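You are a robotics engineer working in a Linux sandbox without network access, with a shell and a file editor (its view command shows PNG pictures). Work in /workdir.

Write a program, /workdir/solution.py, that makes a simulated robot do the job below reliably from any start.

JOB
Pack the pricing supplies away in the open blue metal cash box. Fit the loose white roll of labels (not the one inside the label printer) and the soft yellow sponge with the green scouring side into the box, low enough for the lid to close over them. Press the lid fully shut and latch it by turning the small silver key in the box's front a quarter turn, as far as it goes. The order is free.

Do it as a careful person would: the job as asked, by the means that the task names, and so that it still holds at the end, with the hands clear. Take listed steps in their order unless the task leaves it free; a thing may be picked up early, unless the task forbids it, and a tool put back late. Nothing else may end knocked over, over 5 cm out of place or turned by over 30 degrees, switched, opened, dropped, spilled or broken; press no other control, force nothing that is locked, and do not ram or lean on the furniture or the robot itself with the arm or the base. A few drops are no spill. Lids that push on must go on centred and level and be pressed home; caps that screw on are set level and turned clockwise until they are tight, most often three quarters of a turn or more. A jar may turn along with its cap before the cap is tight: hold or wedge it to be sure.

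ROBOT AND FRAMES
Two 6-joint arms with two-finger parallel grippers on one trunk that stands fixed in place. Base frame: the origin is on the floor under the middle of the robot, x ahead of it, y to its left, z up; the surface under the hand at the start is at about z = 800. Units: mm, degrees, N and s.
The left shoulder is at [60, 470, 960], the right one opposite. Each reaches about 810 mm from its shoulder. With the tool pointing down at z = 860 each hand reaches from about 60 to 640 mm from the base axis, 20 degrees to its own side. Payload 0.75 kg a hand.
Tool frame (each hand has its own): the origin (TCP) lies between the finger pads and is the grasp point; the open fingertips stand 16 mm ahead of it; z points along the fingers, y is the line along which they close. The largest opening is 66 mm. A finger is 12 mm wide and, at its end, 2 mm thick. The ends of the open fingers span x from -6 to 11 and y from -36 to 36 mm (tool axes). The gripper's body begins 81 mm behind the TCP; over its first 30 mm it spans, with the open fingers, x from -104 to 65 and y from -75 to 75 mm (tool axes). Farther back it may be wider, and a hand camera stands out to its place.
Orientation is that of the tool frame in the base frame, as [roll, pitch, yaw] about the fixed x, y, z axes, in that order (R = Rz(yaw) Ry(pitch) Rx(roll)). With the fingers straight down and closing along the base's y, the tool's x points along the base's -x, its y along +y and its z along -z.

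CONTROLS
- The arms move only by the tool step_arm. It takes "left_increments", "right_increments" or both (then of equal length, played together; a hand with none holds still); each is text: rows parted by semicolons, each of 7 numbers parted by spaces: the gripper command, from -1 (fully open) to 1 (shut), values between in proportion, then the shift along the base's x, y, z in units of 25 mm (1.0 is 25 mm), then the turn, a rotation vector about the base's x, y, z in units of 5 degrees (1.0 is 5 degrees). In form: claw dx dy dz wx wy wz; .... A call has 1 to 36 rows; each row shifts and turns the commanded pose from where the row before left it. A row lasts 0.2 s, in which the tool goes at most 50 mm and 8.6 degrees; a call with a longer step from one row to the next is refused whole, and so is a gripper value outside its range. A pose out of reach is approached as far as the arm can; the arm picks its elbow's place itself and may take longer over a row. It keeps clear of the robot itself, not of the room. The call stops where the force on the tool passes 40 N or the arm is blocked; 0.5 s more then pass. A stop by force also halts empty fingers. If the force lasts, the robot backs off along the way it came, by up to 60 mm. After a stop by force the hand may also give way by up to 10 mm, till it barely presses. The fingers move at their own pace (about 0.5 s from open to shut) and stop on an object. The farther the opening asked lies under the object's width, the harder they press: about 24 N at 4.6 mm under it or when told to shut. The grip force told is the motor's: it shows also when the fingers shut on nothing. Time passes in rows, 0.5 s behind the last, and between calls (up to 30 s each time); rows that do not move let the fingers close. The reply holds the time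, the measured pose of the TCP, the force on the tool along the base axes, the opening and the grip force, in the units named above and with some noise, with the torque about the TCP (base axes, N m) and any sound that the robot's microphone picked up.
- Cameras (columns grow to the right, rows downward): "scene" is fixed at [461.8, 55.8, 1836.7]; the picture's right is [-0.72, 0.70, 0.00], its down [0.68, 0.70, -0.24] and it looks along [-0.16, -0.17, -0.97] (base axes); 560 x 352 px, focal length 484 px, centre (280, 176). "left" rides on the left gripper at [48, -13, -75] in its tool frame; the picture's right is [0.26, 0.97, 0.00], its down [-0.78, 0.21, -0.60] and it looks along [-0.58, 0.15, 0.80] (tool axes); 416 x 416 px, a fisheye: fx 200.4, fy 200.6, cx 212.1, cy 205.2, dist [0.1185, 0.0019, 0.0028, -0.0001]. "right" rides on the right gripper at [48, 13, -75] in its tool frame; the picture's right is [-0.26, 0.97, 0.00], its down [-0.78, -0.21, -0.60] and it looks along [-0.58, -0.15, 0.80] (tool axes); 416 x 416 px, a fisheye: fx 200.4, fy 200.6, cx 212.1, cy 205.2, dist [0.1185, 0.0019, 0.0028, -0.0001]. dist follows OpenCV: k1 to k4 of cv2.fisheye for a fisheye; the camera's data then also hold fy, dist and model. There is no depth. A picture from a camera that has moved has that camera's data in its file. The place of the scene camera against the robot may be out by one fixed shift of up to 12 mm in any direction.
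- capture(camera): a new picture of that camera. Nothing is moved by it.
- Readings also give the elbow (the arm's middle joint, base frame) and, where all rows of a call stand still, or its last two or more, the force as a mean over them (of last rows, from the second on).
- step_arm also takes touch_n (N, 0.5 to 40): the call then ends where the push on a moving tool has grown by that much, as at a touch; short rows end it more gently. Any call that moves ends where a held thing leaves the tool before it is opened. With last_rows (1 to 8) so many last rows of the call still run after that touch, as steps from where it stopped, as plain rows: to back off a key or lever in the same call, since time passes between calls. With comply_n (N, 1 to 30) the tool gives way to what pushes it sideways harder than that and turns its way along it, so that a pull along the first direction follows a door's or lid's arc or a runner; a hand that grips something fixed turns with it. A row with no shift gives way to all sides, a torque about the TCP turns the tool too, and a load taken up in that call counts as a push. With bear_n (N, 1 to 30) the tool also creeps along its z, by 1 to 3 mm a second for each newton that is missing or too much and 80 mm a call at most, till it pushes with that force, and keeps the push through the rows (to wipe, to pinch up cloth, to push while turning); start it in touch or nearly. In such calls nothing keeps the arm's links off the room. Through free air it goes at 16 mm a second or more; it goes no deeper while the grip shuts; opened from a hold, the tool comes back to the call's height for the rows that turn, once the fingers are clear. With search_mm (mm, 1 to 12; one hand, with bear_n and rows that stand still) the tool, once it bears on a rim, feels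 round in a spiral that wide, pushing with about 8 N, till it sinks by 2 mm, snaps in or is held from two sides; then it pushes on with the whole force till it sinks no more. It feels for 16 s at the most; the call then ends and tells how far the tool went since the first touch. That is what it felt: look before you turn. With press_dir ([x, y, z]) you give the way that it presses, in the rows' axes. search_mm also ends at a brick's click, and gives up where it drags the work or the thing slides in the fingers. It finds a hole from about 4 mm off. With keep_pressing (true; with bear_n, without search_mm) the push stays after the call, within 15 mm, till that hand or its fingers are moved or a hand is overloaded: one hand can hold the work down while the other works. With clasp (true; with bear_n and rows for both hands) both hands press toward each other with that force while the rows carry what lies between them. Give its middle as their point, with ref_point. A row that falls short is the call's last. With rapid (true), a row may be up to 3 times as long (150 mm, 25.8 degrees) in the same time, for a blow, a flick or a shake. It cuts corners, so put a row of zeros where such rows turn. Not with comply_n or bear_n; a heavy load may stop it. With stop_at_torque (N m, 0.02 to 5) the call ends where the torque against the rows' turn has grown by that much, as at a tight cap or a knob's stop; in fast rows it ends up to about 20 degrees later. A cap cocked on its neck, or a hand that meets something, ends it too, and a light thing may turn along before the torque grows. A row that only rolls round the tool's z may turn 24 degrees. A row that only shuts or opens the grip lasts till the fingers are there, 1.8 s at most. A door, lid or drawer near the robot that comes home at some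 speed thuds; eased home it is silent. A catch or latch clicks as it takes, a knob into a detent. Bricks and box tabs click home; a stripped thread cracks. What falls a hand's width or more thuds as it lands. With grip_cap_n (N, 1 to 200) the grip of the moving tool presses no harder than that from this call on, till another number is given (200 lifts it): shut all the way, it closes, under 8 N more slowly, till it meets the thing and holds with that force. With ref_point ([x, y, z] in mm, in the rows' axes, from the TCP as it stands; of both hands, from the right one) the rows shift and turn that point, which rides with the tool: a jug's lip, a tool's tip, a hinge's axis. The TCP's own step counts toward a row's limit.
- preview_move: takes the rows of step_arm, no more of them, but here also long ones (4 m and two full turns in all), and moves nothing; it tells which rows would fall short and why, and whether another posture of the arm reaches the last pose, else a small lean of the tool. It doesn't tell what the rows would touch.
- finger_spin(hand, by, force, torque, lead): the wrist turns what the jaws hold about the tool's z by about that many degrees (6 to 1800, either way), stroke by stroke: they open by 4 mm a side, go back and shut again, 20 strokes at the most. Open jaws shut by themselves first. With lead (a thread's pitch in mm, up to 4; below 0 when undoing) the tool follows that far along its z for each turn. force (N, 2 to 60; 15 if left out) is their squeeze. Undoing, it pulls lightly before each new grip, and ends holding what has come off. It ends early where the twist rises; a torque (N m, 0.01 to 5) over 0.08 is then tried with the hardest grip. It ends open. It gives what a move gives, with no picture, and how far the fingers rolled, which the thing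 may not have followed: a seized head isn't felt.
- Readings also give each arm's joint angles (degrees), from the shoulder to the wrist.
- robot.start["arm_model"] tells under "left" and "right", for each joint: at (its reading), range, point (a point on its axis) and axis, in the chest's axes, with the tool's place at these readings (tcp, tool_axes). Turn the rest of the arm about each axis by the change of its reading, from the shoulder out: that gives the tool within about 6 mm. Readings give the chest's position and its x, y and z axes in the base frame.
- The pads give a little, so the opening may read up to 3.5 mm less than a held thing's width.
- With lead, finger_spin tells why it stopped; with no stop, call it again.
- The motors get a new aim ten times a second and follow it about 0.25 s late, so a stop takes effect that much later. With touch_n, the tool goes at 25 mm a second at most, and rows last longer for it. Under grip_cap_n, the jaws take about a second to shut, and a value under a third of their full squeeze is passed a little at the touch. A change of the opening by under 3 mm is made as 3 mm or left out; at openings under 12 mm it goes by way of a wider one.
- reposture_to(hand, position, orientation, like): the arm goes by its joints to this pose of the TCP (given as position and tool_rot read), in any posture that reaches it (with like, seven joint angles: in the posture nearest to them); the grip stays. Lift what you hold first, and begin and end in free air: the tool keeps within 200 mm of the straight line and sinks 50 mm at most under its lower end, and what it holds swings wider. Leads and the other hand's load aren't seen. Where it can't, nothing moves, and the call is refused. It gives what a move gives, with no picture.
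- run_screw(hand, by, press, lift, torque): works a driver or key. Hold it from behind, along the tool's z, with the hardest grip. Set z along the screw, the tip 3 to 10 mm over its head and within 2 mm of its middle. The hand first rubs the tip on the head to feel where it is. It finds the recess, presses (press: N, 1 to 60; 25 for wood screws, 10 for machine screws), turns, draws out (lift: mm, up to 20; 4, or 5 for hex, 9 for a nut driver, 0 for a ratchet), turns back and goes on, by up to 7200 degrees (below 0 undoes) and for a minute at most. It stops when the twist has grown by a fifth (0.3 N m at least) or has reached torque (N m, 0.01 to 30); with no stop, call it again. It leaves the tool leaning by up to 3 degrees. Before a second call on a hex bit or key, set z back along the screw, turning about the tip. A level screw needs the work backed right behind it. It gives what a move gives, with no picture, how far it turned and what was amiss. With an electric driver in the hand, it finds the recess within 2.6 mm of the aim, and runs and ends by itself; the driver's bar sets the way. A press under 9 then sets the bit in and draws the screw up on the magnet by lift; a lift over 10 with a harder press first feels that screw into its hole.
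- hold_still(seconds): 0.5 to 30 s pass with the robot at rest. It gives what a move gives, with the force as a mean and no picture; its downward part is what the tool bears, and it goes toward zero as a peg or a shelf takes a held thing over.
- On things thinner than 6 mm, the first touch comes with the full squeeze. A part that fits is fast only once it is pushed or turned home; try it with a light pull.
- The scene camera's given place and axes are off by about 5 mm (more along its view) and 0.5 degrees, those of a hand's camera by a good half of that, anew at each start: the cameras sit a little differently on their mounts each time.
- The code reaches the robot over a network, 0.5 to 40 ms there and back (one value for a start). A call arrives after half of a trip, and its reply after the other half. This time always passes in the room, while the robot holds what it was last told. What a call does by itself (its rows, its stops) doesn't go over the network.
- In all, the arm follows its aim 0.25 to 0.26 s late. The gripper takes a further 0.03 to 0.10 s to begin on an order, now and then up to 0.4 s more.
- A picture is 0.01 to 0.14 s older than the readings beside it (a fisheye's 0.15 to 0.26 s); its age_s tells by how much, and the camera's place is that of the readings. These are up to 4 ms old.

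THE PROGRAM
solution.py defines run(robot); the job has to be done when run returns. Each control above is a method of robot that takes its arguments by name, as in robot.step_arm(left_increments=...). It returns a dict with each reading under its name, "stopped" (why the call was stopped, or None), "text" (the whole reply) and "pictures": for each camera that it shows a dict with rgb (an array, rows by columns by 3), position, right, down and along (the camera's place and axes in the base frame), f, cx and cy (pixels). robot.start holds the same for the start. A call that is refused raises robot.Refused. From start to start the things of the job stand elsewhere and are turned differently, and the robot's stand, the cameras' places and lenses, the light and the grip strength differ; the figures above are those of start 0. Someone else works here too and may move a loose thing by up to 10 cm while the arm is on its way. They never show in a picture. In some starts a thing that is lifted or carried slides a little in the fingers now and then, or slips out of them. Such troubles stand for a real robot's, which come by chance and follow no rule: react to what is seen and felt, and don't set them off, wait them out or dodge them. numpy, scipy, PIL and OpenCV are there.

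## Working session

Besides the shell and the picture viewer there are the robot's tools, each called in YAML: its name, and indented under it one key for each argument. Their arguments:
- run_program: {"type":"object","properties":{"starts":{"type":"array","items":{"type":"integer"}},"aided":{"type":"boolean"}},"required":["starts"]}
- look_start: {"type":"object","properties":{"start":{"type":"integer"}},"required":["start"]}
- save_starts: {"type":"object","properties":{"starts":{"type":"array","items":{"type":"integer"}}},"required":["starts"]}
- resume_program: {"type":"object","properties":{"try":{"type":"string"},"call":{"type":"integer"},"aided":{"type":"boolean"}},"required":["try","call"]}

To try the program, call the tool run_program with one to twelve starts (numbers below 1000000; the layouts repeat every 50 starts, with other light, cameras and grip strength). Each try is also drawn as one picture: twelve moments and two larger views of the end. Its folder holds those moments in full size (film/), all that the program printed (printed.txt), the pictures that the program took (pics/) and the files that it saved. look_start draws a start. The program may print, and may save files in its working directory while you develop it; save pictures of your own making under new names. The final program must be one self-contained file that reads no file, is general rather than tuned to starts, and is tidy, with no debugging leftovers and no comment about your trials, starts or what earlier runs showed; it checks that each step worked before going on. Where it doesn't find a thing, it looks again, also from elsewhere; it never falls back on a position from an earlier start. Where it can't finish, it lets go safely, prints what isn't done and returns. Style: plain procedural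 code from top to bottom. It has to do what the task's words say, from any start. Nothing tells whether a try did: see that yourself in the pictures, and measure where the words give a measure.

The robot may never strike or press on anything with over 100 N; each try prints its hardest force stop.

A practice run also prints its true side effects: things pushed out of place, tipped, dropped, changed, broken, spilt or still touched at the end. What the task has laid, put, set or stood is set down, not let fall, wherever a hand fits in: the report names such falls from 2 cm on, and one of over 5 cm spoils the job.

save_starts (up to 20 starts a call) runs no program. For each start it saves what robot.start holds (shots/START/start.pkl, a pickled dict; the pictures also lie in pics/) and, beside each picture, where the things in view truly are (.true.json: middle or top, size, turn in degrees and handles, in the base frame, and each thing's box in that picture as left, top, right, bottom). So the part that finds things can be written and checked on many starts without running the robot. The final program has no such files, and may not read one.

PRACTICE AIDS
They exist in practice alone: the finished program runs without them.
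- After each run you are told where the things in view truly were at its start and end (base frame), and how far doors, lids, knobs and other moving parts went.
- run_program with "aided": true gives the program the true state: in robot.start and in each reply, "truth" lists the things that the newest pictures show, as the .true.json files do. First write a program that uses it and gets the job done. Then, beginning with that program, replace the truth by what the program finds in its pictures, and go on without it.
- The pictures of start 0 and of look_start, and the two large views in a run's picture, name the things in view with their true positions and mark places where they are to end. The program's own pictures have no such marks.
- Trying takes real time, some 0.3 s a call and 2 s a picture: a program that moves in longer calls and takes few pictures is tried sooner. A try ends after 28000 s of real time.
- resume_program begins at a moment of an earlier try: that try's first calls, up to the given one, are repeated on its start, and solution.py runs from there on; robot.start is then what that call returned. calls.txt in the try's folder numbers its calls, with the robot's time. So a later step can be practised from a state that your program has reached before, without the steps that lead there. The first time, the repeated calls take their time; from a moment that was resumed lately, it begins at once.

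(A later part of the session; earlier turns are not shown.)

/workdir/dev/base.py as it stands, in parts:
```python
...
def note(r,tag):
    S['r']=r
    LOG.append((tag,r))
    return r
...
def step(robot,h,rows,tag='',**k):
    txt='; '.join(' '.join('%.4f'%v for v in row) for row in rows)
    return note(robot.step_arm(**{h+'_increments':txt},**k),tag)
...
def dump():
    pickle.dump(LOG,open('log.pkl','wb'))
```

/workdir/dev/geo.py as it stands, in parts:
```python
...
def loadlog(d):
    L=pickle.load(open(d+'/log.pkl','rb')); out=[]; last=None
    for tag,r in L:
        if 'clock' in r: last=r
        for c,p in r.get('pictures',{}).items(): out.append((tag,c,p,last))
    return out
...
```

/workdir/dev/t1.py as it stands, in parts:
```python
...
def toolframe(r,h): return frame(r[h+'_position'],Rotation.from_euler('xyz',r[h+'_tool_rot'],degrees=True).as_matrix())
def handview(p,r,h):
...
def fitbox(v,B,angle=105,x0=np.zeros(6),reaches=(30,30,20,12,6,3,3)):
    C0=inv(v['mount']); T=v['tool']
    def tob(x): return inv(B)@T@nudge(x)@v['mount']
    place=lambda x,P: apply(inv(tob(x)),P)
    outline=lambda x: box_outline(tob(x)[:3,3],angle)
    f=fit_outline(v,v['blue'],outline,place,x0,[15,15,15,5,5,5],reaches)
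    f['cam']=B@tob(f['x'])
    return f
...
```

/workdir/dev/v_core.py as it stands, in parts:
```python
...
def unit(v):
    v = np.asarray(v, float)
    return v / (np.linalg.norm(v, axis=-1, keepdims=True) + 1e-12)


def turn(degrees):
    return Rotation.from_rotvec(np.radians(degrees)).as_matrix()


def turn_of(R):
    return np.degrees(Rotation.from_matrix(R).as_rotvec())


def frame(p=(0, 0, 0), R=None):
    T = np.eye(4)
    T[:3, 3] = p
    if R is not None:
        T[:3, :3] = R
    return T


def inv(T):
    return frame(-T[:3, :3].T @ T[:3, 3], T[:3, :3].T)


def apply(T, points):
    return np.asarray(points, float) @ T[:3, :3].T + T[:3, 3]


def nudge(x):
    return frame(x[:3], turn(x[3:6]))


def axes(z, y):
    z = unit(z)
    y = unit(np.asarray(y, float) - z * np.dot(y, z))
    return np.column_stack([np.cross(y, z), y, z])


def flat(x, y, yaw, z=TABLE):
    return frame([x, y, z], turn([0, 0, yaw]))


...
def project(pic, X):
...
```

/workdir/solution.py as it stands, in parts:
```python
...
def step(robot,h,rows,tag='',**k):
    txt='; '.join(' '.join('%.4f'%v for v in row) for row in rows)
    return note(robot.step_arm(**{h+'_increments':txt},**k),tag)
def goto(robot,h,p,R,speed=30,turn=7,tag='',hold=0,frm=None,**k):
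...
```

```bash
cd /workdir; sed -i 's/^    print(tag,h,\(.*\))$/    print(tag,h,\1,file=open("trace.txt","a"))/' dev/base.py; cat > dev/t2.py <<'E'
import sys; sys.path.insert(0,'dev')
from t1 import *
out={}
for s,b in ((0,(471,-50)),(1,(471,0)),(3,(471,0))):
    P=geo.loadlog(f'runs/004_start{s}'); B=flat(*b,0); am=P[0][3]['arm_model']
    for tag,h,p,r in P[3:]:
        v=handview(p,r,h); f=fitbox(v,B)
        out.setdefault((s,h),[]).append(dict(tag=tag,q=np.array(r[h+'_joint angles']),T=v['tool'],x=f['x'],doubt=f['doubt'],share=f['share'],F=r[h+'_force'],Tq=r[h+'_ft_torque'],am=am[h],edges=f['edges'],mount=v['mount']))
pickle.dump(out,open('dev/ds.pkl','wb'))
for k in [(0,'right'),(1,'left')]:
    print(k)
    for d in out[k]:
        T=d['T']; print(d['tag'][-1],T[:3,3],d['q'][[0,1,3,4,5,6]].round(1),'err base',(T[:3,:3]@d['x'][:3]).round(1),(T[:3,:3]@d['x'][3:]).round(1),round(d['share'],2),d['doubt'][:3].max().round(1))
E
python3 dev/t2.py | sed 's/  */ /g'
```

```text
(0, 'right')
w [310.5 -52.6 989.1] [ 75.3 17.4 91.8 -48.4 66. 93.8] err base [-9. 11.6 0.5] [ 1.1 -1.6 3.1] 0.85 1.8
h [311.3 -50.2 924.9] [ 75.5 23.1 96.4 -52.9 59.9 103.3] err base [-9.5 12. -1.2] [ 0.9 -1.2 3.3] 0.82 1.7
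h [312.6 -50.2 923.2] [ 75.3 23.3 96.4 -52.9 59.7 103.2] err base [-9.6 12.3 -1.6] [ 0.8 -1.2 3.2] 0.78 1.7
h [316.2 -51.4 921.2] [ 74.8 23.5 96.3 -52.9 59.3 102.9] err base [-9.4 12.2 -1.5] [ 0.8 -1.2 3.3] 0.83 1.6
h [319.9 -52.2 920.5] [ 74.2 23.7 96.2 -53. 59. 102.4] err base [-9.8 12. -1.2] [ 0.9 -1.2 3.3] 0.83 1.6
h [318.8 -51.2 920.5] [ 74.4 23.7 96.2 -53. 59. 102.5] err base [-9.6 12. -1.7] [ 0.9 -1.2 3.3] 0.83 1.6
h [315. -49.8 920.6] [ 75. 23.7 96.2 -53. 59.3 102.8] err base [-9.5 12.1 -1.4] [ 0.9 -1.2 3.3] 0.83 1.6
h [311.8 -50.1 919.7] [ 75.4 23.7 96.4 -53. 59.6 103.3] err base [-9.6 12.6 -1.6] [ 1. -1.2 3.5] 0.82 1.7
h [308. -49.1 919.6] [ 75.9 23.7 96.5 -52.9 59.9 103.4] err base [-9.6 12.1 -1.8] [ 0.9 -1.1 3.3] 0.82 1.7
h [303.3 -49.5 918.2] [ 76.5 23.7 96.8 -52.9 60.2 103.9] err base [-9.6 12.3 -1.4] [ 0.9 -1.1 3.3] 0.85 1.7
h [305.1 -50.4 918. ] [ 76.2 23.7 96.8 -52.9 60.3 103.8] err base [-10. 12.2 -1.7] [ 0.9 -1.1 3.3] 0.82 1.7
h [308.8 -51.9 917.8] [ 75.7 23.7 96.8 -52.8 60. 103.4] err base [-9.5 12.1 -1.5] [ 0.9 -1.2 3.3] 0.84 1.7
h [309.4 -47.7 921. ] [ 75.7 23.9 95.9 -52.7 60. 103.1] err base [-9.8 12.2 -1.8] [ 0.8 -1.2 3.2] 0.82 1.7
h [310.1 -44. 921.3] [ 75.8 24.5 94.8 -52.5 60.4 102.8] err base [-9.6 11.9 -1.7] [ 0.9 -1.2 3.3] 0.87 1.6
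h [310.5 -40.8 920.6] [ 75.9 25.1 94. -52.4 60.6 102.5] err base [-9.3 12.1 -1. ] [ 0.9 -1.2 3.2] 0.83 1.6
h [310.4 -41.8 919.5] [ 75.9 25.1 94.2 -52.4 60.6 102.5] err base [-9.5 12.2 -1.4] [ 0.9 -1.2 3.2] 0.86 1.6
h [309.1 -45.9 914.2] [ 75.8 25.1 95.2 -52.5 60.4 102.8] err base [-9.7 12.4 -1.5] [ 0.9 -1.1 3.2] 0.88 1.6
h [308.3 -50.9 908.3] [ 75.8 25.1 96.4 -52.7 60. 103.1] err base [-9.5 12.7 -1.7] [ 0.9 -1.1 3.2] 0.84 1.6
h [308.4 -54.9 906.4] [ 75.6 24.8 97.4 -52.9 59.7 103.4] err base [-9.5 13.1 -2.2] [ 0.8 -1.1 3.1] 0.83 1.6
h [308.7 -58.6 907. ] [ 75.4 24.1 98.3 -53.1 59.4 103.6] err base [-9.7 13.1 -2. ] [ 0.8 -1.1 3.2] 0.84 1.6
h [309. -57.5 908.5] [ 75.5 24. 98.1 -53.1 59.4 103.7] err base [-9.5 12.4 -2. ] [ 0.8 -1.1 3.2] 0.79 1.6
h [309.8 -53.1 913.6] [ 75.5 24. 97.1 -53. 59.6 103.5] err base [-9.4 12. -2.1] [ 0.8 -1.1 3.3] 0.8 1.6
h [310.1 -52.3 915.9] [ 75.5 24. 96.6 -52.7 60.1 102.8] err base [-9.7 12.1 -1.9] [ 0.9 -1.2 3.2] 0.87 1.6
h [309.7 -52.9 916.6] [ 75.6 24. 96.4 -52.4 60.5 102.4] err base [-9.5 12.1 -1.8] [ 0.8 -1.2 3.3] 0.82 1.7
h [309.8 -52.6 918.1] [ 75.6 24. 96.1 -52.1 60.8 101.7] err base [-9.2 12.3 -1.6] [ 0.8 -1.2 3.2] 0.83 1.7
h [309.8 -52.4 918.5] [ 75.6 24. 96.1 -52.1 60.8 101.8] err base [-9.2 12.1 -1.7] [ 0.9 -1.2 3.3] 0.83 1.7
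h [309.9 -51.2 918.6] [ 75.6 24. 96.1 -52.3 60.5 102.5] err base [-9.6 12.2 -1.6] [ 0.9 -1.2 3.3] 0.8 1.7
h [310.1 -50.1 918.6] [ 75.6 24. 96.2 -52.6 60.1 103. ] err base [-9.8 12. -1.5] [ 0.8 -1.1 3.2] 0.81 1.7
h [309.9 -50.5 917.2] [ 75.6 24. 96.5 -52.9 59.8 103.6] err base [-9.7 12.5 -1.6] [ 0.8 -1.1 3.2] 0.83 1.7
h [310.3 -49.1 916.9] [ 75.6 24. 96.6 -53.2 59.3 104.2] err base [-10.1 12.2 -1.5] [ 0.9 -1.1 3.3] 0.81 1.6
h [310.2 -49.3 916.6] [ 75.6 24. 96.6 -53.2 59.3 104. ] err base [-10. 12.4 -1.5] [ 0.9 -1.1 3.3] 0.84 1.7
h [309.9 -50.9 916.6] [ 75.6 24. 96.6 -52.9 59.7 103.4] err base [-9.7 12.7 -1.6] [ 1. -1.2 3.3] 0.83 1.7
w [ 309.5 -170.9 941.1] [ 51.5 -4.9 124.3 -4.7 32.5 36.2] err base [-5.3 6.4 -0.7] [ 1. -3.1 2. ] 0.77 1.9
w [ 316.9 -154.9 966.3] [ 53.3 -5. 119.9 -8.7 34.9 17.1] err base [-6.6 6.3 0.1] [ 1.1 -2.8 2.1] 0.89 1.9
w [ 291.4 -106.4 967. ] [ 66.8 3.8 108.5 -27.2 49.7 62.7] err base [-7.7 10.4 1. ] [ 1.2 -2. 2.2] 0.81 1.7
w [316. -41.4 965.5] [ 71.2 23. 82.3 -33.9 69.3 63.8] err base [-6.8 10. -0.4] [ 1.3 -2.1 2.7] 0.85 1.9
w [289.4 -61.2 960.5] [ 69.6 17.7 88.3 -23.1 67.5 113.2] err base [-4.7 9.5 0.1] [ 1.3 -2.2 1.9] 0.94 1.5
w [ 295.2 -106.7 959.6] [ 70.2 2.1 117.9 -49.8 39.9 136.3] err base [-11.5 9.5 0.7] [ 1.1 -1.1 3.3] 0.94 2.0
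w [306.6 -39.7 993.9] [ 68. 22.4 74.1 -20.3 77. 81.2] err base [-4. 8.9 -0. ] [ 1.4 -2.5 1.7] 0.8 2.0
w [280.1 -26.4 982.1] [ 75.5 24.5 76.1 -31.6 77.8 48.5] err base [-7.2 11.5 -0.3] [ 1.2 -2. 2.2] 0.88 2.3
w [ 298.4 -154.4 973.1] [ 59.4 -8.7 124.7 -24.8 32. 97.5] err base [-7.9 8.1 1.2] [ 1.3 -2.4 2.6] 0.91 2.2
w [ 310.1 -105.6 1003.8] [ 64.9 1.2 106. -27.9 49.8 100.9] err base [-7.2 8.3 1.7] [ 1.4 -2.3 2.4] 0.86 2.3
w [ 297. -142.2 940. ] [ 60. -1.3 120.7 -20.5 35.6 45.2] err base [-8.6 9.4 2.1] [ 1.1 -2. 2.3] 0.84 2.9
w [ 341.9 -157.8 1015. ] [ 47.6 -1.1 102.7 0.7 57. 43.4] err base [-2.7 5.4 -0.6] [ 0.7 -3.1 1.2] 0.9 2.1
w [332.2 -21.3 986.6] [ 66.2 32.7 58.5 -19.8 86.5 94.7] err base [-2.9 7.2 1. ] [ 1.6 -2.5 1.6] 0.83 2.4
w [327.6 -52.6 972.3] [ 63.8 23.4 76. -16.8 74.3 103.9] err base [-3.1 7.5 0.3] [ 1.4 -2.5 1.7] 0.89 1.3
(1, 'left')
w [311. 2.3 981.4] [ 76.8 27.5 77.1 -46.8 70.8 90.5] err base [-11.3 -6.4 0.5] [ 0.7 -0.5 -3.6] 0.82 1.8
h [311.2 -0.8 929.4] [ 76.9 31.2 81.4 -49.5 65.3 98.5] err base [-11.6 -6.2 -0.4] [ 0.7 -0.4 -3.6] 0.85 1.8
h [312.3 -0.6 927.9] [ 76.8 31.4 81.4 -49.6 65.1 98.4] err base [-11.6 -6.4 -0.2] [ 0.7 -0.3 -3.6] 0.84 1.8
h [316.4 0.4 926.9] [ 76.2 31.5 81.4 -49.6 64.7 98. ] err base [-11.7 -6.3 -0. ] [ 0.7 -0.4 -3.6] 0.84 1.8
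h [320. 1.5 925. ] [ 75.8 31.8 81.3 -49.6 64.5 97.5] err base [-11.9 -6.2 0.4] [ 0.6 -0.3 -3.5] 0.84 1.8
h [318.1 0.4 925. ] [ 76.1 31.8 81.3 -49.6 64.5 97.7] err base [-11.4 -6.2 -0.2] [ 0.7 -0.4 -3.6] 0.82 1.7
h [315. -1.2 924.8] [ 76.4 31.8 81.3 -49.6 64.5 98.1] err base [-11.5 -5.8 -0.2] [ 0.8 -0.3 -3.7] 0.83 1.8
h [311.2 -2.3 924.6] [ 76.9 31.8 81.4 -49.6 64.7 98.5] err base [-11.6 -6.2 -0.1] [ 0.7 -0.3 -3.6] 0.83 1.8
h [306.9 -2.5 923.6] [ 77.4 31.8 81.6 -49.6 65. 98.9] err base [-11.6 -6.4 -0.1] [ 0.7 -0.3 -3.6] 0.84 1.9
h [303.3 -1.6 921.5] [ 77.8 31.8 82. -49.6 65.3 99.3] err base [-11.6 -6.3 -0.4] [ 0.7 -0.3 -3.7] 0.87 1.9
h [304.9 -0.6 921.4] [ 77.6 31.8 82. -49.6 65.3 99.2] err base [-11.9 -6.1 -0.5] [ 0.7 -0.3 -3.7] 0.86 1.9
h [308.3 0.6 921.7] [ 77.2 31.8 81.9 -49.6 65.3 98.8] err base [-11.9 -6.4 -0.4] [ 0.7 -0.3 -3.6] 0.87 1.9
h [308.8 2. 919.2] [ 77.1 31.8 82.4 -49.7 64.9 98.9] err base [-11.7 -6.3 -0.5] [ 0.7 -0.3 -3.6] 0.85 1.8
h [308.6 6. 913.7] [ 77. 31.8 83.5 -49.9 64.5 99.1] err base [-12.1 -5.9 -0.5] [ 0.7 -0.3 -3.7] 0.82 1.8
h [308.7 10.8 910.2] [ 76.9 31.5 84.8 -50.2 64.1 99.5] err base [-11.8 -5.8 -1.4] [ 0.7 -0.3 -3.7] 0.83 1.8
h [308.8 9.8 911.3] [ 76.9 31.4 84.6 -50.2 64.1 99.5] err base [-11.6 -5.4 -1.6] [ 0.8 -0.3 -3.6] 0.84 1.8
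h [310.2 5. 917.9] [ 76.9 31.4 83.4 -50.1 64.4 99.2] err base [-11.8 -6.3 -1.1] [ 0.8 -0.3 -3.6] 0.86 1.8
h [310.2 0.5 924.7] [ 77. 31.4 82.1 -49.9 64.9 98.8] err base [-11.8 -6. -0.4] [ 0.7 -0.3 -3.7] 0.85 1.8
h [310.5 -3.1 925.4] [ 77.1 32. 80.9 -49.7 65.3 98.4] err base [-11.6 -5.9 -0.3] [ 0.7 -0.3 -3.7] 0.82 1.8
h [310.3 -7.1 924.7] [ 77.2 32.8 79.7 -49.5 65.7 98.1] err base [-11.9 -5.6 0.1] [ 0.6 -0.3 -3.7] 0.82 1.8
h [310.3 -5.8 923.4] [ 77.2 32.8 79.9 -49.5 65.7 98.1] err base [-11.6 -6.4 0. ] [ 0.6 -0.3 -3.7] 0.82 1.8
h [308.9 -1.6 916.5] [ 77.2 32.8 81.1 -49.5 65.3 98.5] err base [-11.7 -6.2 -0. ] [ 0.6 -0.3 -3.7] 0.84 1.8
h [309. -1. 916.1] [ 77.2 32.8 81.3 -49.5 65.3 98.4] err base [-11.9 -6. -0.2] [ 0.7 -0.3 -3.6] 0.83 1.8
h [309.2 -0.5 916.3] [ 77.2 32.8 81.3 -49.5 65.5 97.8] err base [-11.8 -6. -0.7] [ 0.7 -0.3 -3.7] 0.83 1.8
h [308.8 1.1 916.7] [ 77.2 32.7 81.2 -49.3 65.9 97.3] err base [-11.6 -6.1 -0.9] [ 0.7 -0.3 -3.6] 0.85 1.8
h [308.9 1. 917.1] [ 77.2 32.7 81.2 -49.3 65.9 97.5] err base [-11.7 -6.1 -0.8] [ 0.7 -0.3 -3.7] 0.83 1.8
h [308.8 0.4 917. ] [ 77.2 32.7 81.2 -49.3 65.7 97.9] err base [-11.6 -6.2 -0.8] [ 0.7 -0.3 -3.6] 0.85 1.8
h [309. -0.4 916.6] [ 77.2 32.6 81.4 -49.5 65.3 98.5] err base [-11.9 -6. -0.3] [ 0.7 -0.3 -3.7] 0.84 1.8
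h [309.2 -1. 915.9] [ 77.2 32.6 81.7 -49.8 64.9 99. ] err base [-11.7 -6.4 0.3] [ 0.6 -0.3 -3.6] 0.86 1.8
h [309.1 -0.8 914.1] [ 77.2 32.6 82.1 -50.1 64.4 99.6] err base [-11.9 -6. -0.4] [ 0.7 -0.3 -3.7] 0.84 1.8
h [309.1 -0.7 914. ] [ 77.1 32.6 82.1 -50.1 64.4 99.5] err base [-11.9 -5.9 -0.4] [ 0.7 -0.3 -3.6] 0.84 1.8
h [309. -0. 913.9] [ 77.1 32.6 82.1 -49.9 64.6 98.8] err base [-11.5 -6. -1. ] [ 0.8 -0.4 -3.6] 0.85 1.8
w [ 339.8 43.9 1004. ] [ 61.1 19.4 76.5 -12. 68.4 56.1] err base [-7.4 -5.6 2.9] [-0.8 -1.8 -3.4] 0.83 1.7
w [ 350. 76.7 1018.1] [54.3 14.2 81. -1.8 67.8 22.9] err base [-5.7 -0.6 -0.3] [-2. -2.6 -3.5] 0.83 2.4
w [ 297.6 12.6 1012.3] [ 73.6 21.9 74.8 -31.1 72.6 52.7] err base [-9.7 -6.5 2.5] [-0. -0.9 -3.7] 0.85 2.3
w [344.2 100.8 935.1] [ 53.3 6.9 113. -4.7 26.5 65.8] err base [-8. -4.8 4.9] [-0.6 -2.9 -2.5] 0.86 1.6
w [296.7 1.1 975. ] [ 78.1 27. 78.8 -46. 70.1 111.3] err base [-11.4 -5.1 0.7] [ 0.3 -0.3 -4. ] 0.88 2.2
w [316.1 -14.5 986.7] [ 70.9 35.4 55.2 -24.8 83.9 54.9] err base [-8.8 -6.6 1.6] [-0.2 -1.1 -3.6] 0.83 2.0
w [299.8 35.5 994.8] [ 68.4 18.8 79.8 -19.5 69.6 47.3] err base [-8.3 -5.7 4.8] [-0.5 -1. -3.6] 0.85 2.2
w [322.8 58.9 949.7] [ 63.2 16. 93.3 -18. 53.3 90.8] err base [-8.8 -5.4 3.4] [-0.9 -1.7 -3.4] 0.81 1.8
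w [331.2 -16.1 964.2] [ 68.1 38.2 53.5 -20.7 82.7 55.1] err base [-8.4 -5.5 2.1] [-0.6 -1.1 -3.8] 0.82 1.7
w [340. 28.3 953.4] [ 63.3 25.8 76.2 -16.2 66. 70. ] err base [-8.3 -5.8 2.6] [-0.9 -1.7 -3.4] 0.88 1.5
w [ 304.9 102.4 1002.1] [ 61.5 -1.5 109.5 -17.5 41.7 71.2] err base [-9.4 -5.6 4.4] [-0.5 -2.2 -2.9] 0.73 2.4
w [321. -8.1 955.8] [ 72.7 33.6 66.9 -33.8 74.4 96.1] err base [-9.7 -7.8 1. ] [ 0.1 -0.8 -3.7] 0.8 1.9
w [ 327.3 56.6 1006.9] [60.7 16.1 80.5 -9.6 68.1 38.7] err base [-6.8 -3.9 3.2] [-1.1 -1.8 -3.5] 0.87 2.0
w [ 290.4 67. 1014.4] [ 67.3 9.3 90.2 -18.5 64.2 70.6] err base [-7.9 -6.2 4.9] [-0.6 -1.1 -3.2] 0.88 2.4
```

```bash
cd /workdir; cat > dev/t3.py <<'E'
import sys; sys.path.insert(0,'dev')
from t1 import *
from scipy.optimize import least_squares
ds=pickle.load(open('dev/ds.pkl','rb'))
JI=[0,1,3,4,5,6]
def fk(am,q):
    T=np.eye(4); ax=[];pt=[]
    for i,a in zip(JI,q):
        p=np.array(am['point'][i])+[0,0,960]; w=unit(am['axis'][i])
        ax.append(T[:3,:3]@w); pt.append(apply(T,p))
        R=turn(w*(a-am['at'][i])); T=T@frame(p-R@p,R)
    u,_,v=np.linalg.svd(np.array(am['tool_axes']).T)
    return T@frame(np.array(am['tcp'])+[0,0,960],u@v),np.array(ax),np.array(pt)
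if __name__=='__main__':
  pic=dict(model='fisheye',f=200.4,fy=200.6,cx=212.1,cy=205.2,dist=[0.1185,0.0019,0.0028,-0.0001])
  for (s,h),D in ds.items():
    D=[d for d in D if d['tag'][-1]=='w']+D[1:2]
    B=flat(471,-50 if s==0 else 0,0)
    e=[]
    for d in D:
        T,d['ax'],d['pt']=fk(d['am'],d['q'][JI]); e.append([*(T[:3,3]-d['T'][:3,3]),*turn_of(T[:3,:3]@d['T'][:3,:3].T)])
    print(s,h,'fk-read',np.mean(e,0),np.std(e,0))
    def grav(d):
        pts=[(d['pt'][1]+d['pt'][2])/2,(d['pt'][2]+d['pt'][4])/2,(d['pt'][4]*0.6+d['T'][:3,3]*0.4)]; m=[1.3,1.0,1.1]; first=[1,2,4]
        return np.array([sum(np.cross((p-d['pt'][j])/1000,[0,0,-9.8*mm])@d['ax'][j] for p,mm,f in zip(pts,m,first) if j<=f or (j==5 and f==4)) for j in range(6)])
    for d in D: d['g']=grav(d)
    def res(x,mode):
        out=[]
        for d in D:
            dq=x[:6]+(x[12:18]*d['g'] if mode>0 else 0)
            T=np.eye(4)
            for j in range(6):
                R=turn(d['ax'][j]*dq[j]); T=T@frame(d['pt'][j]-R@d['pt'][j],R)
            C=T@d['T']@nudge(x[6:12])@d['mount']
            P,g,n=d['edges']
            out.append(((project(pic,apply(inv(C)@B,P))-g)*n).sum(1))
        return np.concatenate(out+[x[:6]/3,x[6:9]/(3 if mode<2 else 20),x[9:12]/(.4 if mode<2 else 3),x[12:]/1])
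    for mode in (0,1,2):
        r=least_squares(res,np.zeros(18),args=(mode,))
        print('  ',mode,'rms',np.sqrt(np.mean(r.fun[:-18]**2)).round(2),r.x[:6],r.x[6:12],r.x[12:])
E
python3 dev/t3.py| sed 's/  */ /g'
```

```text
0 right fk-read [-0.07 0.04 -0.07 -0.01 0. 0.01] [0.26 0.28 0.31 0.05 0.05 0.05]
 0 rms 0.58 [ 1.21 -0.43 0.97 -1.59 -2.46 0.32] [ 1.56 1.05 0.07 -0.07 -0.53 0.09] [0. 0. 0. 0. 0. 0.]
 1 rms 0.41 [ 1.36 -1.09 1.56 -1.98 -2.51 0.79] [ 0.55 1.83 0.39 0.01 -0.3 -0.02] [ 0. 0.06 -0.05 0.36 -0.34 -0.02]
 2 rms 0.41 [ 1.36 -1.09 1.55 -1.98 -2.51 1.26] [ 0.57 1.84 0.41 0.01 -0.3 -0.5 ] [-0. 0.06 -0.05 0.36 -0.34 -0.02]
0 left fk-read [ 0.09 0.1 -0.12 0.02 0.02 0.01] [0.25 0.2 0.27 0.04 0.04 0.04]
 0 rms 1.65 [-0.23 -1.95 2.15 2.42 -2.52 -3.65] [ 4.13 -3.02 -4.58 -0.83 -0.47 -0.18] [0. 0. 0. 0. 0. 0.]
 1 rms 1.44 [-0.04 -0.64 -0.22 1.58 -2.08 -3.06] [ 2.82 -2.91 -6.33 -0.13 -0.59 0.02] [ 0. -0.11 0.55 1.18 -2.66 0.04]
 2 rms 1.44 [-0.05 -0.61 -0.26 1.59 -2.08 -2.62] [ 2.91 -2.92 -6.47 -0.13 -0.6 0.47] [ 0. -0.11 0.56 1.15 -2.67 0.04]
1 right fk-read [-0. -0.03 -0.04 -0.01 -0.01 -0. ] [0.26 0.18 0.28 0.04 0.03 0.04]
 0 rms 0.61 [-0.15 0.11 -0.16 1.32 -0.01 -0.23] [ 2.16 -3.4 -3.57 -0.32 -0.22 -0.01] [0. 0. 0. 0. 0. 0.]
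 1 rms 0.52 [-0.08 -0.46 0.13 1.11 -0.16 -0.01] [ 1.43 -2.5 -3.18 -0.22 -0.04 -0.01] [ 0. 0.03 0.04 0.2 -0.52 -0.04]
 2 rms 0.52 [-0.08 -0.43 0.1 1.11 -0.16 0.38] [ 1.42 -2.54 -3.26 -0.23 -0.04 -0.41] [-0. 0.03 0.04 0.19 -0.53 -0.04]
1 left fk-read [ 0.06 0.02 -0.02 -0.01 0.01 0. ] [0.25 0.26 0.22 0.04 0.04 0.04]
 0 rms 0.5 [ 0.55 -0.16 0.18 0.11 -1.68 -2.7 ] [ 4.21 1.08 -3.94 0.19 -0.64 0. ] [0. 0. 0. 0. 0. 0.]
 1 rms 0.48 [ 0.66 -0.53 0.23 -0.07 -1.87 -2.46] [ 3.19 0.54 -3.73 0.09 -0.54 -0.01] [-0. 0.02 0.08 0.08 -0.47 -0.05]
 2 rms 0.48 [ 0.66 -0.49 0.19 -0.06 -1.86 -2.71] [ 3.27 0.56 -3.81 0.1 -0.55 -0.25] [-0. 0.02 0.09 0.07 -0.47 -0.05]
3 right fk-read [ 0.05 -0.04 -0.09 -0.01 -0.01 0.01] [0.23 0.17 0.35 0.05 0.04 0.05]
 0 rms 0.53 [ 1.82 0.15 -0.19 -3.16 -1.08 2.22] [ 0.91 -0.23 -1.98 0.01 -0.25 -0.07] [0. 0. 0. 0. 0. 0.]
 1 rms 0.46 [ 1.92 -0.78 0.93 -3.33 -1.27 2.46] [ 0.04 0.74 -0.86 0.17 -0.06 -0.09] [-0. 0.06 -0.12 0.11 -0.06 0.13]
 2 rms 0.46 [ 1.92 -0.78 0.92 -3.33 -1.27 4.54] [ 0.07 0.76 -0.89 0.17 -0.07 -2.18] [ 0. 0.06 -0.12 0.1 -0.07 0.13]
3 left fk-read [-0.04 -0.08 0.04 -0.01 -0. -0.01] [0.28 0.31 0.27 0.06 0.03 0.05]
 0 rms 0.37 [-0.27 -0. -0. 0.11 0.95 -0.19] [-0.22 0.61 -1.79 -0.43 -0.12 -0.02] [0. 0. 0. 0. 0. 0.]
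 1 rms 0.37 [-0.34 0.34 -0.54 0.2 1. -0.31] [ 0.28 0.94 -2.53 -0.38 -0.18 -0.04] [-0. -0.02 0.07 -0.17 -0.03 -0.02]
 2 rms 0.37 [-0.34 0.35 -0.54 0.21 1. -1.12] [ 0.31 0.93 -2.58 -0.38 -0.18 -0.85] [-0. -0.02 0.07 -0.19 -0.03 -0.03]
```

```bash
cd /workdir; cat > dev/t4.py <<'E'
import sys; sys.path.insert(0,'dev')
from t3 import *
import matplotlib
E
python3 -c "import matplotlib; print(matplotlib.__version__)"; cat > dev/t4.py <<'E'
import sys; sys.path.insert(0,'dev')
from t3 import *
def ik(am,T,q):
    q=np.array(q,float)
    for _ in range(12):
        F,ax,pt=fk(am,q); J=np.vstack([np.cross(ax,F[:3,3]-pt).T*np.pi/180,ax.T])
        q+=np.linalg.solve(J,np.r_[T[:3,3]-F[:3,3],turn_of(T[:3,:3]@F[:3,:3].T)])
    return q
class Fake:
    def __init__(s,L):
        s.L=L; s.i=0; s.start=L[0][1]; s.cmd={h:toolframe(s.start,h) for h in('left','right')}; s.rec=[]
    def capture(s,camera): s.i+=1; return s.L[s.i][1]
    def step_arm(s,**k):
        s.i+=1; r=s.L[s.i][1]
        for h in('left','right'):
            if h+'_increments' in k:
                for row in k[h+'_increments'].split(';'):
                    v=np.array(row.split(),float); C=s.cmd[h]; s.cmd[h]=frame(C[:3,3]+25*v[1:4],turn(5*v[4:7])@C[:3,:3])
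                s.rec.append((h,s.cmd[h],r))
        return r
import os
for st in (0,1,3):
    L=pickle.load(open(f'runs/004_start{st}/log.pkl','rb'))
    g={}; src=open(f'runs/004_start{st}/solution.py').read().replace('        dump()','        pass'); exec(src,g); g['show']=lambda *a:None
    f=Fake(L); g['run'](f)
    np.set_printoptions(precision=2)
    for h in('right','left'):
        am=f.start['arm_model'][h]; A=[];Tq=[];DQ=[];qp=None
        for hh,C,r in f.rec:
            if hh!=h: continue
            q=ik(am,toolframe(r,h),np.array(r[h+'_joint angles'])[JI]); qc=ik(am,C,q)
            F,ax,pt=fk(am,q); tau=np.cross(ax,F[:3,3]-pt)@np.array(r[h+'_force'])/1000+ax@np.array(r[h+'_ft_torque'])
            if qp is not None and np.abs(qc-q).max()<4: A.append(qc-q);Tq.append(tau);DQ.append(q-qp)
            qp=q
        A,Tq,DQ=map(np.array,(A,Tq,DQ))
        print(st,h,len(A))
        for j in range(6):
            k=np.polyfit(A[:,j],Tq[:,j],1); up=DQ[:,j]>0.25; dn=DQ[:,j]<-0.25; big=np.abs(DQ[:,j])>3
            print('   j',j,'k Nm/deg %.2f off %.2f res %.2f'%(k[0],k[1],np.std(Tq[:,j]-np.polyval(k,A[:,j]))),'lag up %.2f+-%.2f dn %.2f+-%.2f'%(A[up,j].mean(),A[up,j].std(),A[dn,j].mean(),A[dn,j].std()),'big up %.2f dn %.2f'%(A[up&big,j].mean(),A[dn&big,j].mean()),'max %.2f %.2f'%(A[:,j].max(),A[:,j].min()))
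E
python3 dev/t4.py 2>&1 | grep -v Warn
```

```text
0 right 47
   j 0 k Nm/deg -1.56 off -0.35 res 1.20 lag up 0.05+-0.27 dn -0.27+-0.25 big up 0.08 dn -0.11 max 0.71 -0.68
   j 1 k Nm/deg -0.69 off 0.25 res 1.23 lag up 0.90+-0.19 dn -1.10+-0.44 big up 0.89 dn -1.08 max 1.14 -1.88
   j 2 k Nm/deg -4.38 off -4.44 res 2.12 lag up -0.52+-0.53 dn -1.44+-0.30 big up -0.18 dn -1.25 max 0.87 -1.90
   j 3 k Nm/deg 0.01 off 0.04 res 0.55 lag up 0.38+-0.69 dn 0.16+-0.88 big up 0.25 dn 0.00 max 1.33 -2.17
   j 4 k Nm/deg 4.09 off -0.93 res 1.57 lag up 0.39+-0.26 dn -0.01+-0.24 big up 0.42 dn -0.17 max 0.93 -0.80
   j 5 k Nm/deg -0.00 off 0.01 res 0.05 lag up -0.40+-0.34 dn -0.26+-0.78 big up -0.53 dn 0.42 max 1.96 -1.19
0 left 40
   j 0 k Nm/deg -5.92 off -0.14 res 1.67 lag up 0.09+-0.11 dn -0.18+-0.15 big up 0.12 dn -0.16 max 0.28 -0.42
   j 1 k Nm/deg -0.80 off 0.68 res 1.58 lag up 1.64+-0.20 dn -0.57+-0.57 big up 1.56 dn -0.49 max 1.93 -1.18
   j 2 k Nm/deg -4.19 off -11.48 res 2.35 lag up -2.22+-0.60 dn -3.12+-0.25 big up -2.01 dn -2.92 max -0.95 -3.68
   j 3 k Nm/deg 0.19 off -0.03 res 0.57 lag up 0.31+-0.61 dn 0.17+-0.46 big up 0.13 dn -0.04 max 1.03 -0.67
   j 4 k Nm/deg 2.18 off -3.57 res 2.46 lag up 1.68+-0.16 dn 1.18+-0.40 big up 1.63 dn 1.21 max 2.16 0.42
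   j 5 k Nm/deg 0.00 off 0.02 res 0.04 lag up -0.60+-0.72 dn -0.65+-0.32 big up -0.97 dn 0.06 max 0.21 -3.15
1 right 47
   j 0 k Nm/deg -2.45 off -0.45 res 1.43 lag up 0.01+-0.17 dn -0.21+-0.28 big up 0.01 dn -0.02 max 0.42 -0.59
   j 1 k Nm/deg -0.25 off 0.34 res 1.56 lag up 1.19+-0.20 dn -1.00+-0.36 big up 1.24 dn -0.99 max 1.71 -1.50
   j 2 k Nm/deg -3.73 off -4.26 res 2.40 lag up -0.54+-0.65 dn -1.81+-0.56 big up -0.04 dn -1.71 max 1.14 -3.34
   j 3 k Nm/deg 0.05 off 0.05 res 0.60 lag up 0.09+-0.61 dn -0.20+-0.63 big up -0.15 dn -0.13 max 0.91 -1.60
   j 4 k Nm/deg 3.27 off -1.20 res 2.08 lag up 0.55+-0.46 dn 0.10+-0.46 big up 0.70 dn -0.22 max 1.49 -0.79
   j 5 k Nm/deg -0.00 off 0.02 res 0.05 lag up 0.18+-0.22 dn 0.10+-0.51 big up 0.21 dn 0.51 max 1.53 -0.34
1 left 47
   j 0 k Nm/deg -3.94 off -0.81 res 1.56 lag up -0.06+-0.11 dn -0.23+-0.18 big up -0.07 dn -0.18 max 0.29 -0.46
   j 1 k Nm/deg -0.27 off 0.49 res 1.60 lag up 1.33+-0.21 dn -0.80+-0.19 big up 1.37 dn -0.77 max 1.74 -1.10
   j 2 k Nm/deg -5.95 off -9.77 res 1.84 lag up -1.03+-0.32 dn -2.20+-0.45 big up -0.83 dn -2.20 max -0.41 -3.06
   j 3 k Nm/deg 0.25 off 0.04 res 0.60 lag up 0.01+-0.43 dn 0.10+-0.30 big up -0.12 dn 0.05 max 0.64 -0.99
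   j 4 k Nm/deg 4.23 off -2.28 res 2.09 lag up 0.88+-0.32 dn 0.22+-0.24 big up 0.99 dn 0.21 max 1.51 -0.22
   j 5 k Nm/deg -0.03 off 0.01 res 0.04 lag up -0.10+-0.20 dn -0.25+-0.34 big up 0.00 dn 0.05 max 0.77 -0.65
3 right 47
   j 0 k Nm/deg -1.64 off -0.14 res 1.50 lag up 0.17+-0.22 dn -0.13+-0.32 big up 0.15 dn 0.07 max 0.65 -0.51
   j 1 k Nm/deg -0.30 off 0.37 res 1.36 lag up 1.24+-0.20 dn -0.79+-0.36 big up 1.26 dn -0.75 max 1.69 -1.37
   j 2 k Nm/deg -2.53 off -4.00 res 3.00 lag up -1.00+-0.77 dn -1.95+-0.71 big up -0.39 dn -1.67 max 1.29 -3.51
   j 3 k Nm/deg 0.01 off 0.07 res 0.57 lag up 0.10+-0.76 dn -0.13+-0.74 big up -0.08 dn -0.20 max 0.93 -1.70
   j 4 k Nm/deg 1.71 off -1.27 res 2.24 lag up 0.83+-0.58 dn 0.39+-0.52 big up 0.65 dn -0.08 max 1.63 -0.64
   j 5 k Nm/deg -0.03 off 0.02 res 0.04 lag up -0.09+-0.27 dn -0.02+-0.74 big up -0.02 dn 0.71 max 1.67 -0.68
3 left 47
   j 0 k Nm/deg -3.50 off -0.27 res 1.72 lag up 0.03+-0.15 dn -0.12+-0.18 big up 0.01 dn -0.09 max 0.34 -0.39
   j 1 k Nm/deg -0.27 off 0.35 res 1.64 lag up 1.31+-0.29 dn -0.96+-0.29 big up 1.35 dn -0.94 max 2.09 -1.41
   j 2 k Nm/deg -5.63 off -8.49 res 2.11 lag up -0.88+-0.30 dn -2.16+-0.61 big up -0.66 dn -2.20 max -0.15 -3.74
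   j 3 k Nm/deg 0.37 off -0.02 res 0.64 lag up 0.03+-0.41 dn 0.07+-0.26 big up -0.04 dn 0.13 max 0.64 -0.81
   j 4 k Nm/deg 4.77 off -3.06 res 2.30 lag up 0.87+-0.36 dn 0.37+-0.21 big up 1.04 dn 0.37 max 1.91 -0.03
   j 5 k Nm/deg -0.05 off 0.02 res 0.05 lag up 0.10+-0.17 dn -0.08+-0.25 big up 0.11 dn 0.12 max 0.71 -0.35Traceback (most recent call last):
  File "<string>", line 1, in <module>
    import matplotlib; print(matplotlib.__version__)
    ^^^^^^^^^^^^^^^^^
ModuleNotFoundError: No module named 'matplotlib'
```

```bash
cd /workdir; cat > dev/e3.py <<'E'
JI=[0,1,3,4,5,6]
def toolframe(r,h): return frame(r[h+'_position'],Rotation.from_euler('xyz',r[h+'_tool_rot'],degrees=True).as_matrix())
def fk(am,q):
    T=np.eye(4); ax=[];pt=[]
    for i,a in zip(JI,q):
        p=np.array(am['point'][i])+[0,0,960]; w=unit(am['axis'][i])
        ax.append(T[:3,:3]@w); pt.append(apply(T,p))
        R=turn(w*(a-am['at'][i])); T=T@frame(p-R@p,R)
    u,_,v=np.linalg.svd(np.array(am['tool_axes']).T)
    return T@frame(np.array(am['tcp'])+[0,0,960],u@v),np.array(ax),np.array(pt)
def ik(am,T,q):
    q=np.array(q,float)
    for _ in range(12):
        F,ax,pt=fk(am,q); J=np.vstack([np.cross(ax,F[:3,3]-pt).T*np.pi/180,ax.T])
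        q+=np.linalg.solve(J,np.r_[T[:3,3]-F[:3,3],turn_of(T[:3,:3]@F[:3,:3].T)])
    return q
def run(robot):
    note(robot.start,'start'); rec=[]
    try:
        for h,sg in (('right',-1),('left',1)):
            am=robot.start['arm_model'][h]; C=toolframe(robot.start,h)
            def send(Ts,hold=0):
                nonlocal C
                rows=[]
                for T in Ts:
                    rows.append([-1,*((T[:3,3]-C[:3,3])/25),*(turn_of(T[:3,:3]@C[:3,:3].T)/5)]); C=T
                r=step(robot,h,rows+[[-1,0,0,0,0,0,0]]*hold)
                q=ik(am,toolframe(r,h),np.array(r[h+'_joint angles'])[JI]); rec.append((h,ik(am,C,q),q,r[h+'_force'],r[h+'_ft_torque']))
            for G in ([frame([330,sg*250,900],axes([0,0,-1],[0,1,0]))] if sg<0 else [frame([320,30,900],axes([1,0,-1],[0,1,0]))]):
                C0=C; w=turn_of(G[:3,:3]@C0[:3,:3].T)
                send([frame(C0[:3,3]+(G[:3,3]-C0[:3,3])*t,turn(w*t)@C0[:3,:3]) for t in np.linspace(0,1,12)[1:]])
                for i in range(3): send([C])
                qc=rec[-1][1].copy()
                for d in [1]*7+[0]+[-1]*14+[0]+[1]*10+[-8]+[0]+[8]+[0]:
                    qc=qc+0.3*d*np.array([1,-1,-1,1,1,1]); send([fk(am,qc)[0]])
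    finally:
        pickle.dump(rec,open('rec.pkl','wb'))
E
cat dev/base.py dev/v_core.py dev/e3.py > solution.py
```

```text
(no output)
```

run_program:
  starts: [1]
  aided: true

```text
start 1: the program ran to its end; ended at 63 s after 82 calls; force stops 0; side effects: none; picture: runs/005_start1/film.png
truly, at the start (base frame, mm): label roll middle [454.0, -204.0, 831.0], turned -111.0 degrees; cash box top [478.0, 0.0, 803.0], turned -90.0 degrees; sponge middle [396.0, 205.0, 816.0]; cash box lid middle [601.0, 0.0, 933.0], turned to 105.0 degrees (shut 0.0, open 105.0); cash box key middle [381.0, 4.0, 826.0], turned to -0.0 degrees (shut 0.0, open 90.0); cash box middle [471.0, 0.0, 828.0], turned -90.0 degrees; rubber stamp middle [530.0, -280.0, 839.0], turned -90.0 degrees; stock card middle [540.0, 220.0, 800.0], turned -90.0 degrees
truly, at the end (base frame, mm): label roll middle [454.0, -204.0, 831.0], turned -111.0 degrees; cash box top [478.0, 0.0, 803.0], turned -90.0 degrees; sponge middle [396.0, 205.0, 816.0]; cash box lid middle [601.0, 0.0, 933.0], turned to 105.0 degrees (shut 0.0, open 105.0); cash box key middle [381.0, 4.0, 826.0], turned to -0.0 degrees (shut 0.0, open 90.0); cash box middle [471.0, 0.0, 828.0], turned -90.0 degrees; rubber stamp middle [530.0, -280.0, 839.0], turned -90.0 degrees; ink pad middle [620.0, -190.0, 808.0], turned -90.0 degrees; stock card middle [540.0, 220.0, 800.0], turned -90.0 degrees; label station lid middle [710.0, -435.0, 885.0], turned to -0.0 degrees (shut 0.0, open 105.0)
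truly, parts that move: cash box lid turns from 0 (shut) to 105 (open) degrees: 105 at the start, 105 to 105 on the way, 105 at the end; cash box key turns from 0 (shut) to 90 (open) degrees: -0 at the start, -0 to -0 on the way, -0 at the end; clear key slides from 0 (shut) to 3 (open) mm: -0 at the start, -0 to -0 on the way, -0 at the end; label station lid turns from 0 (shut) to 105 (open) degrees: -0 at the start, -0 to -0 on the way, -0 at the end
```

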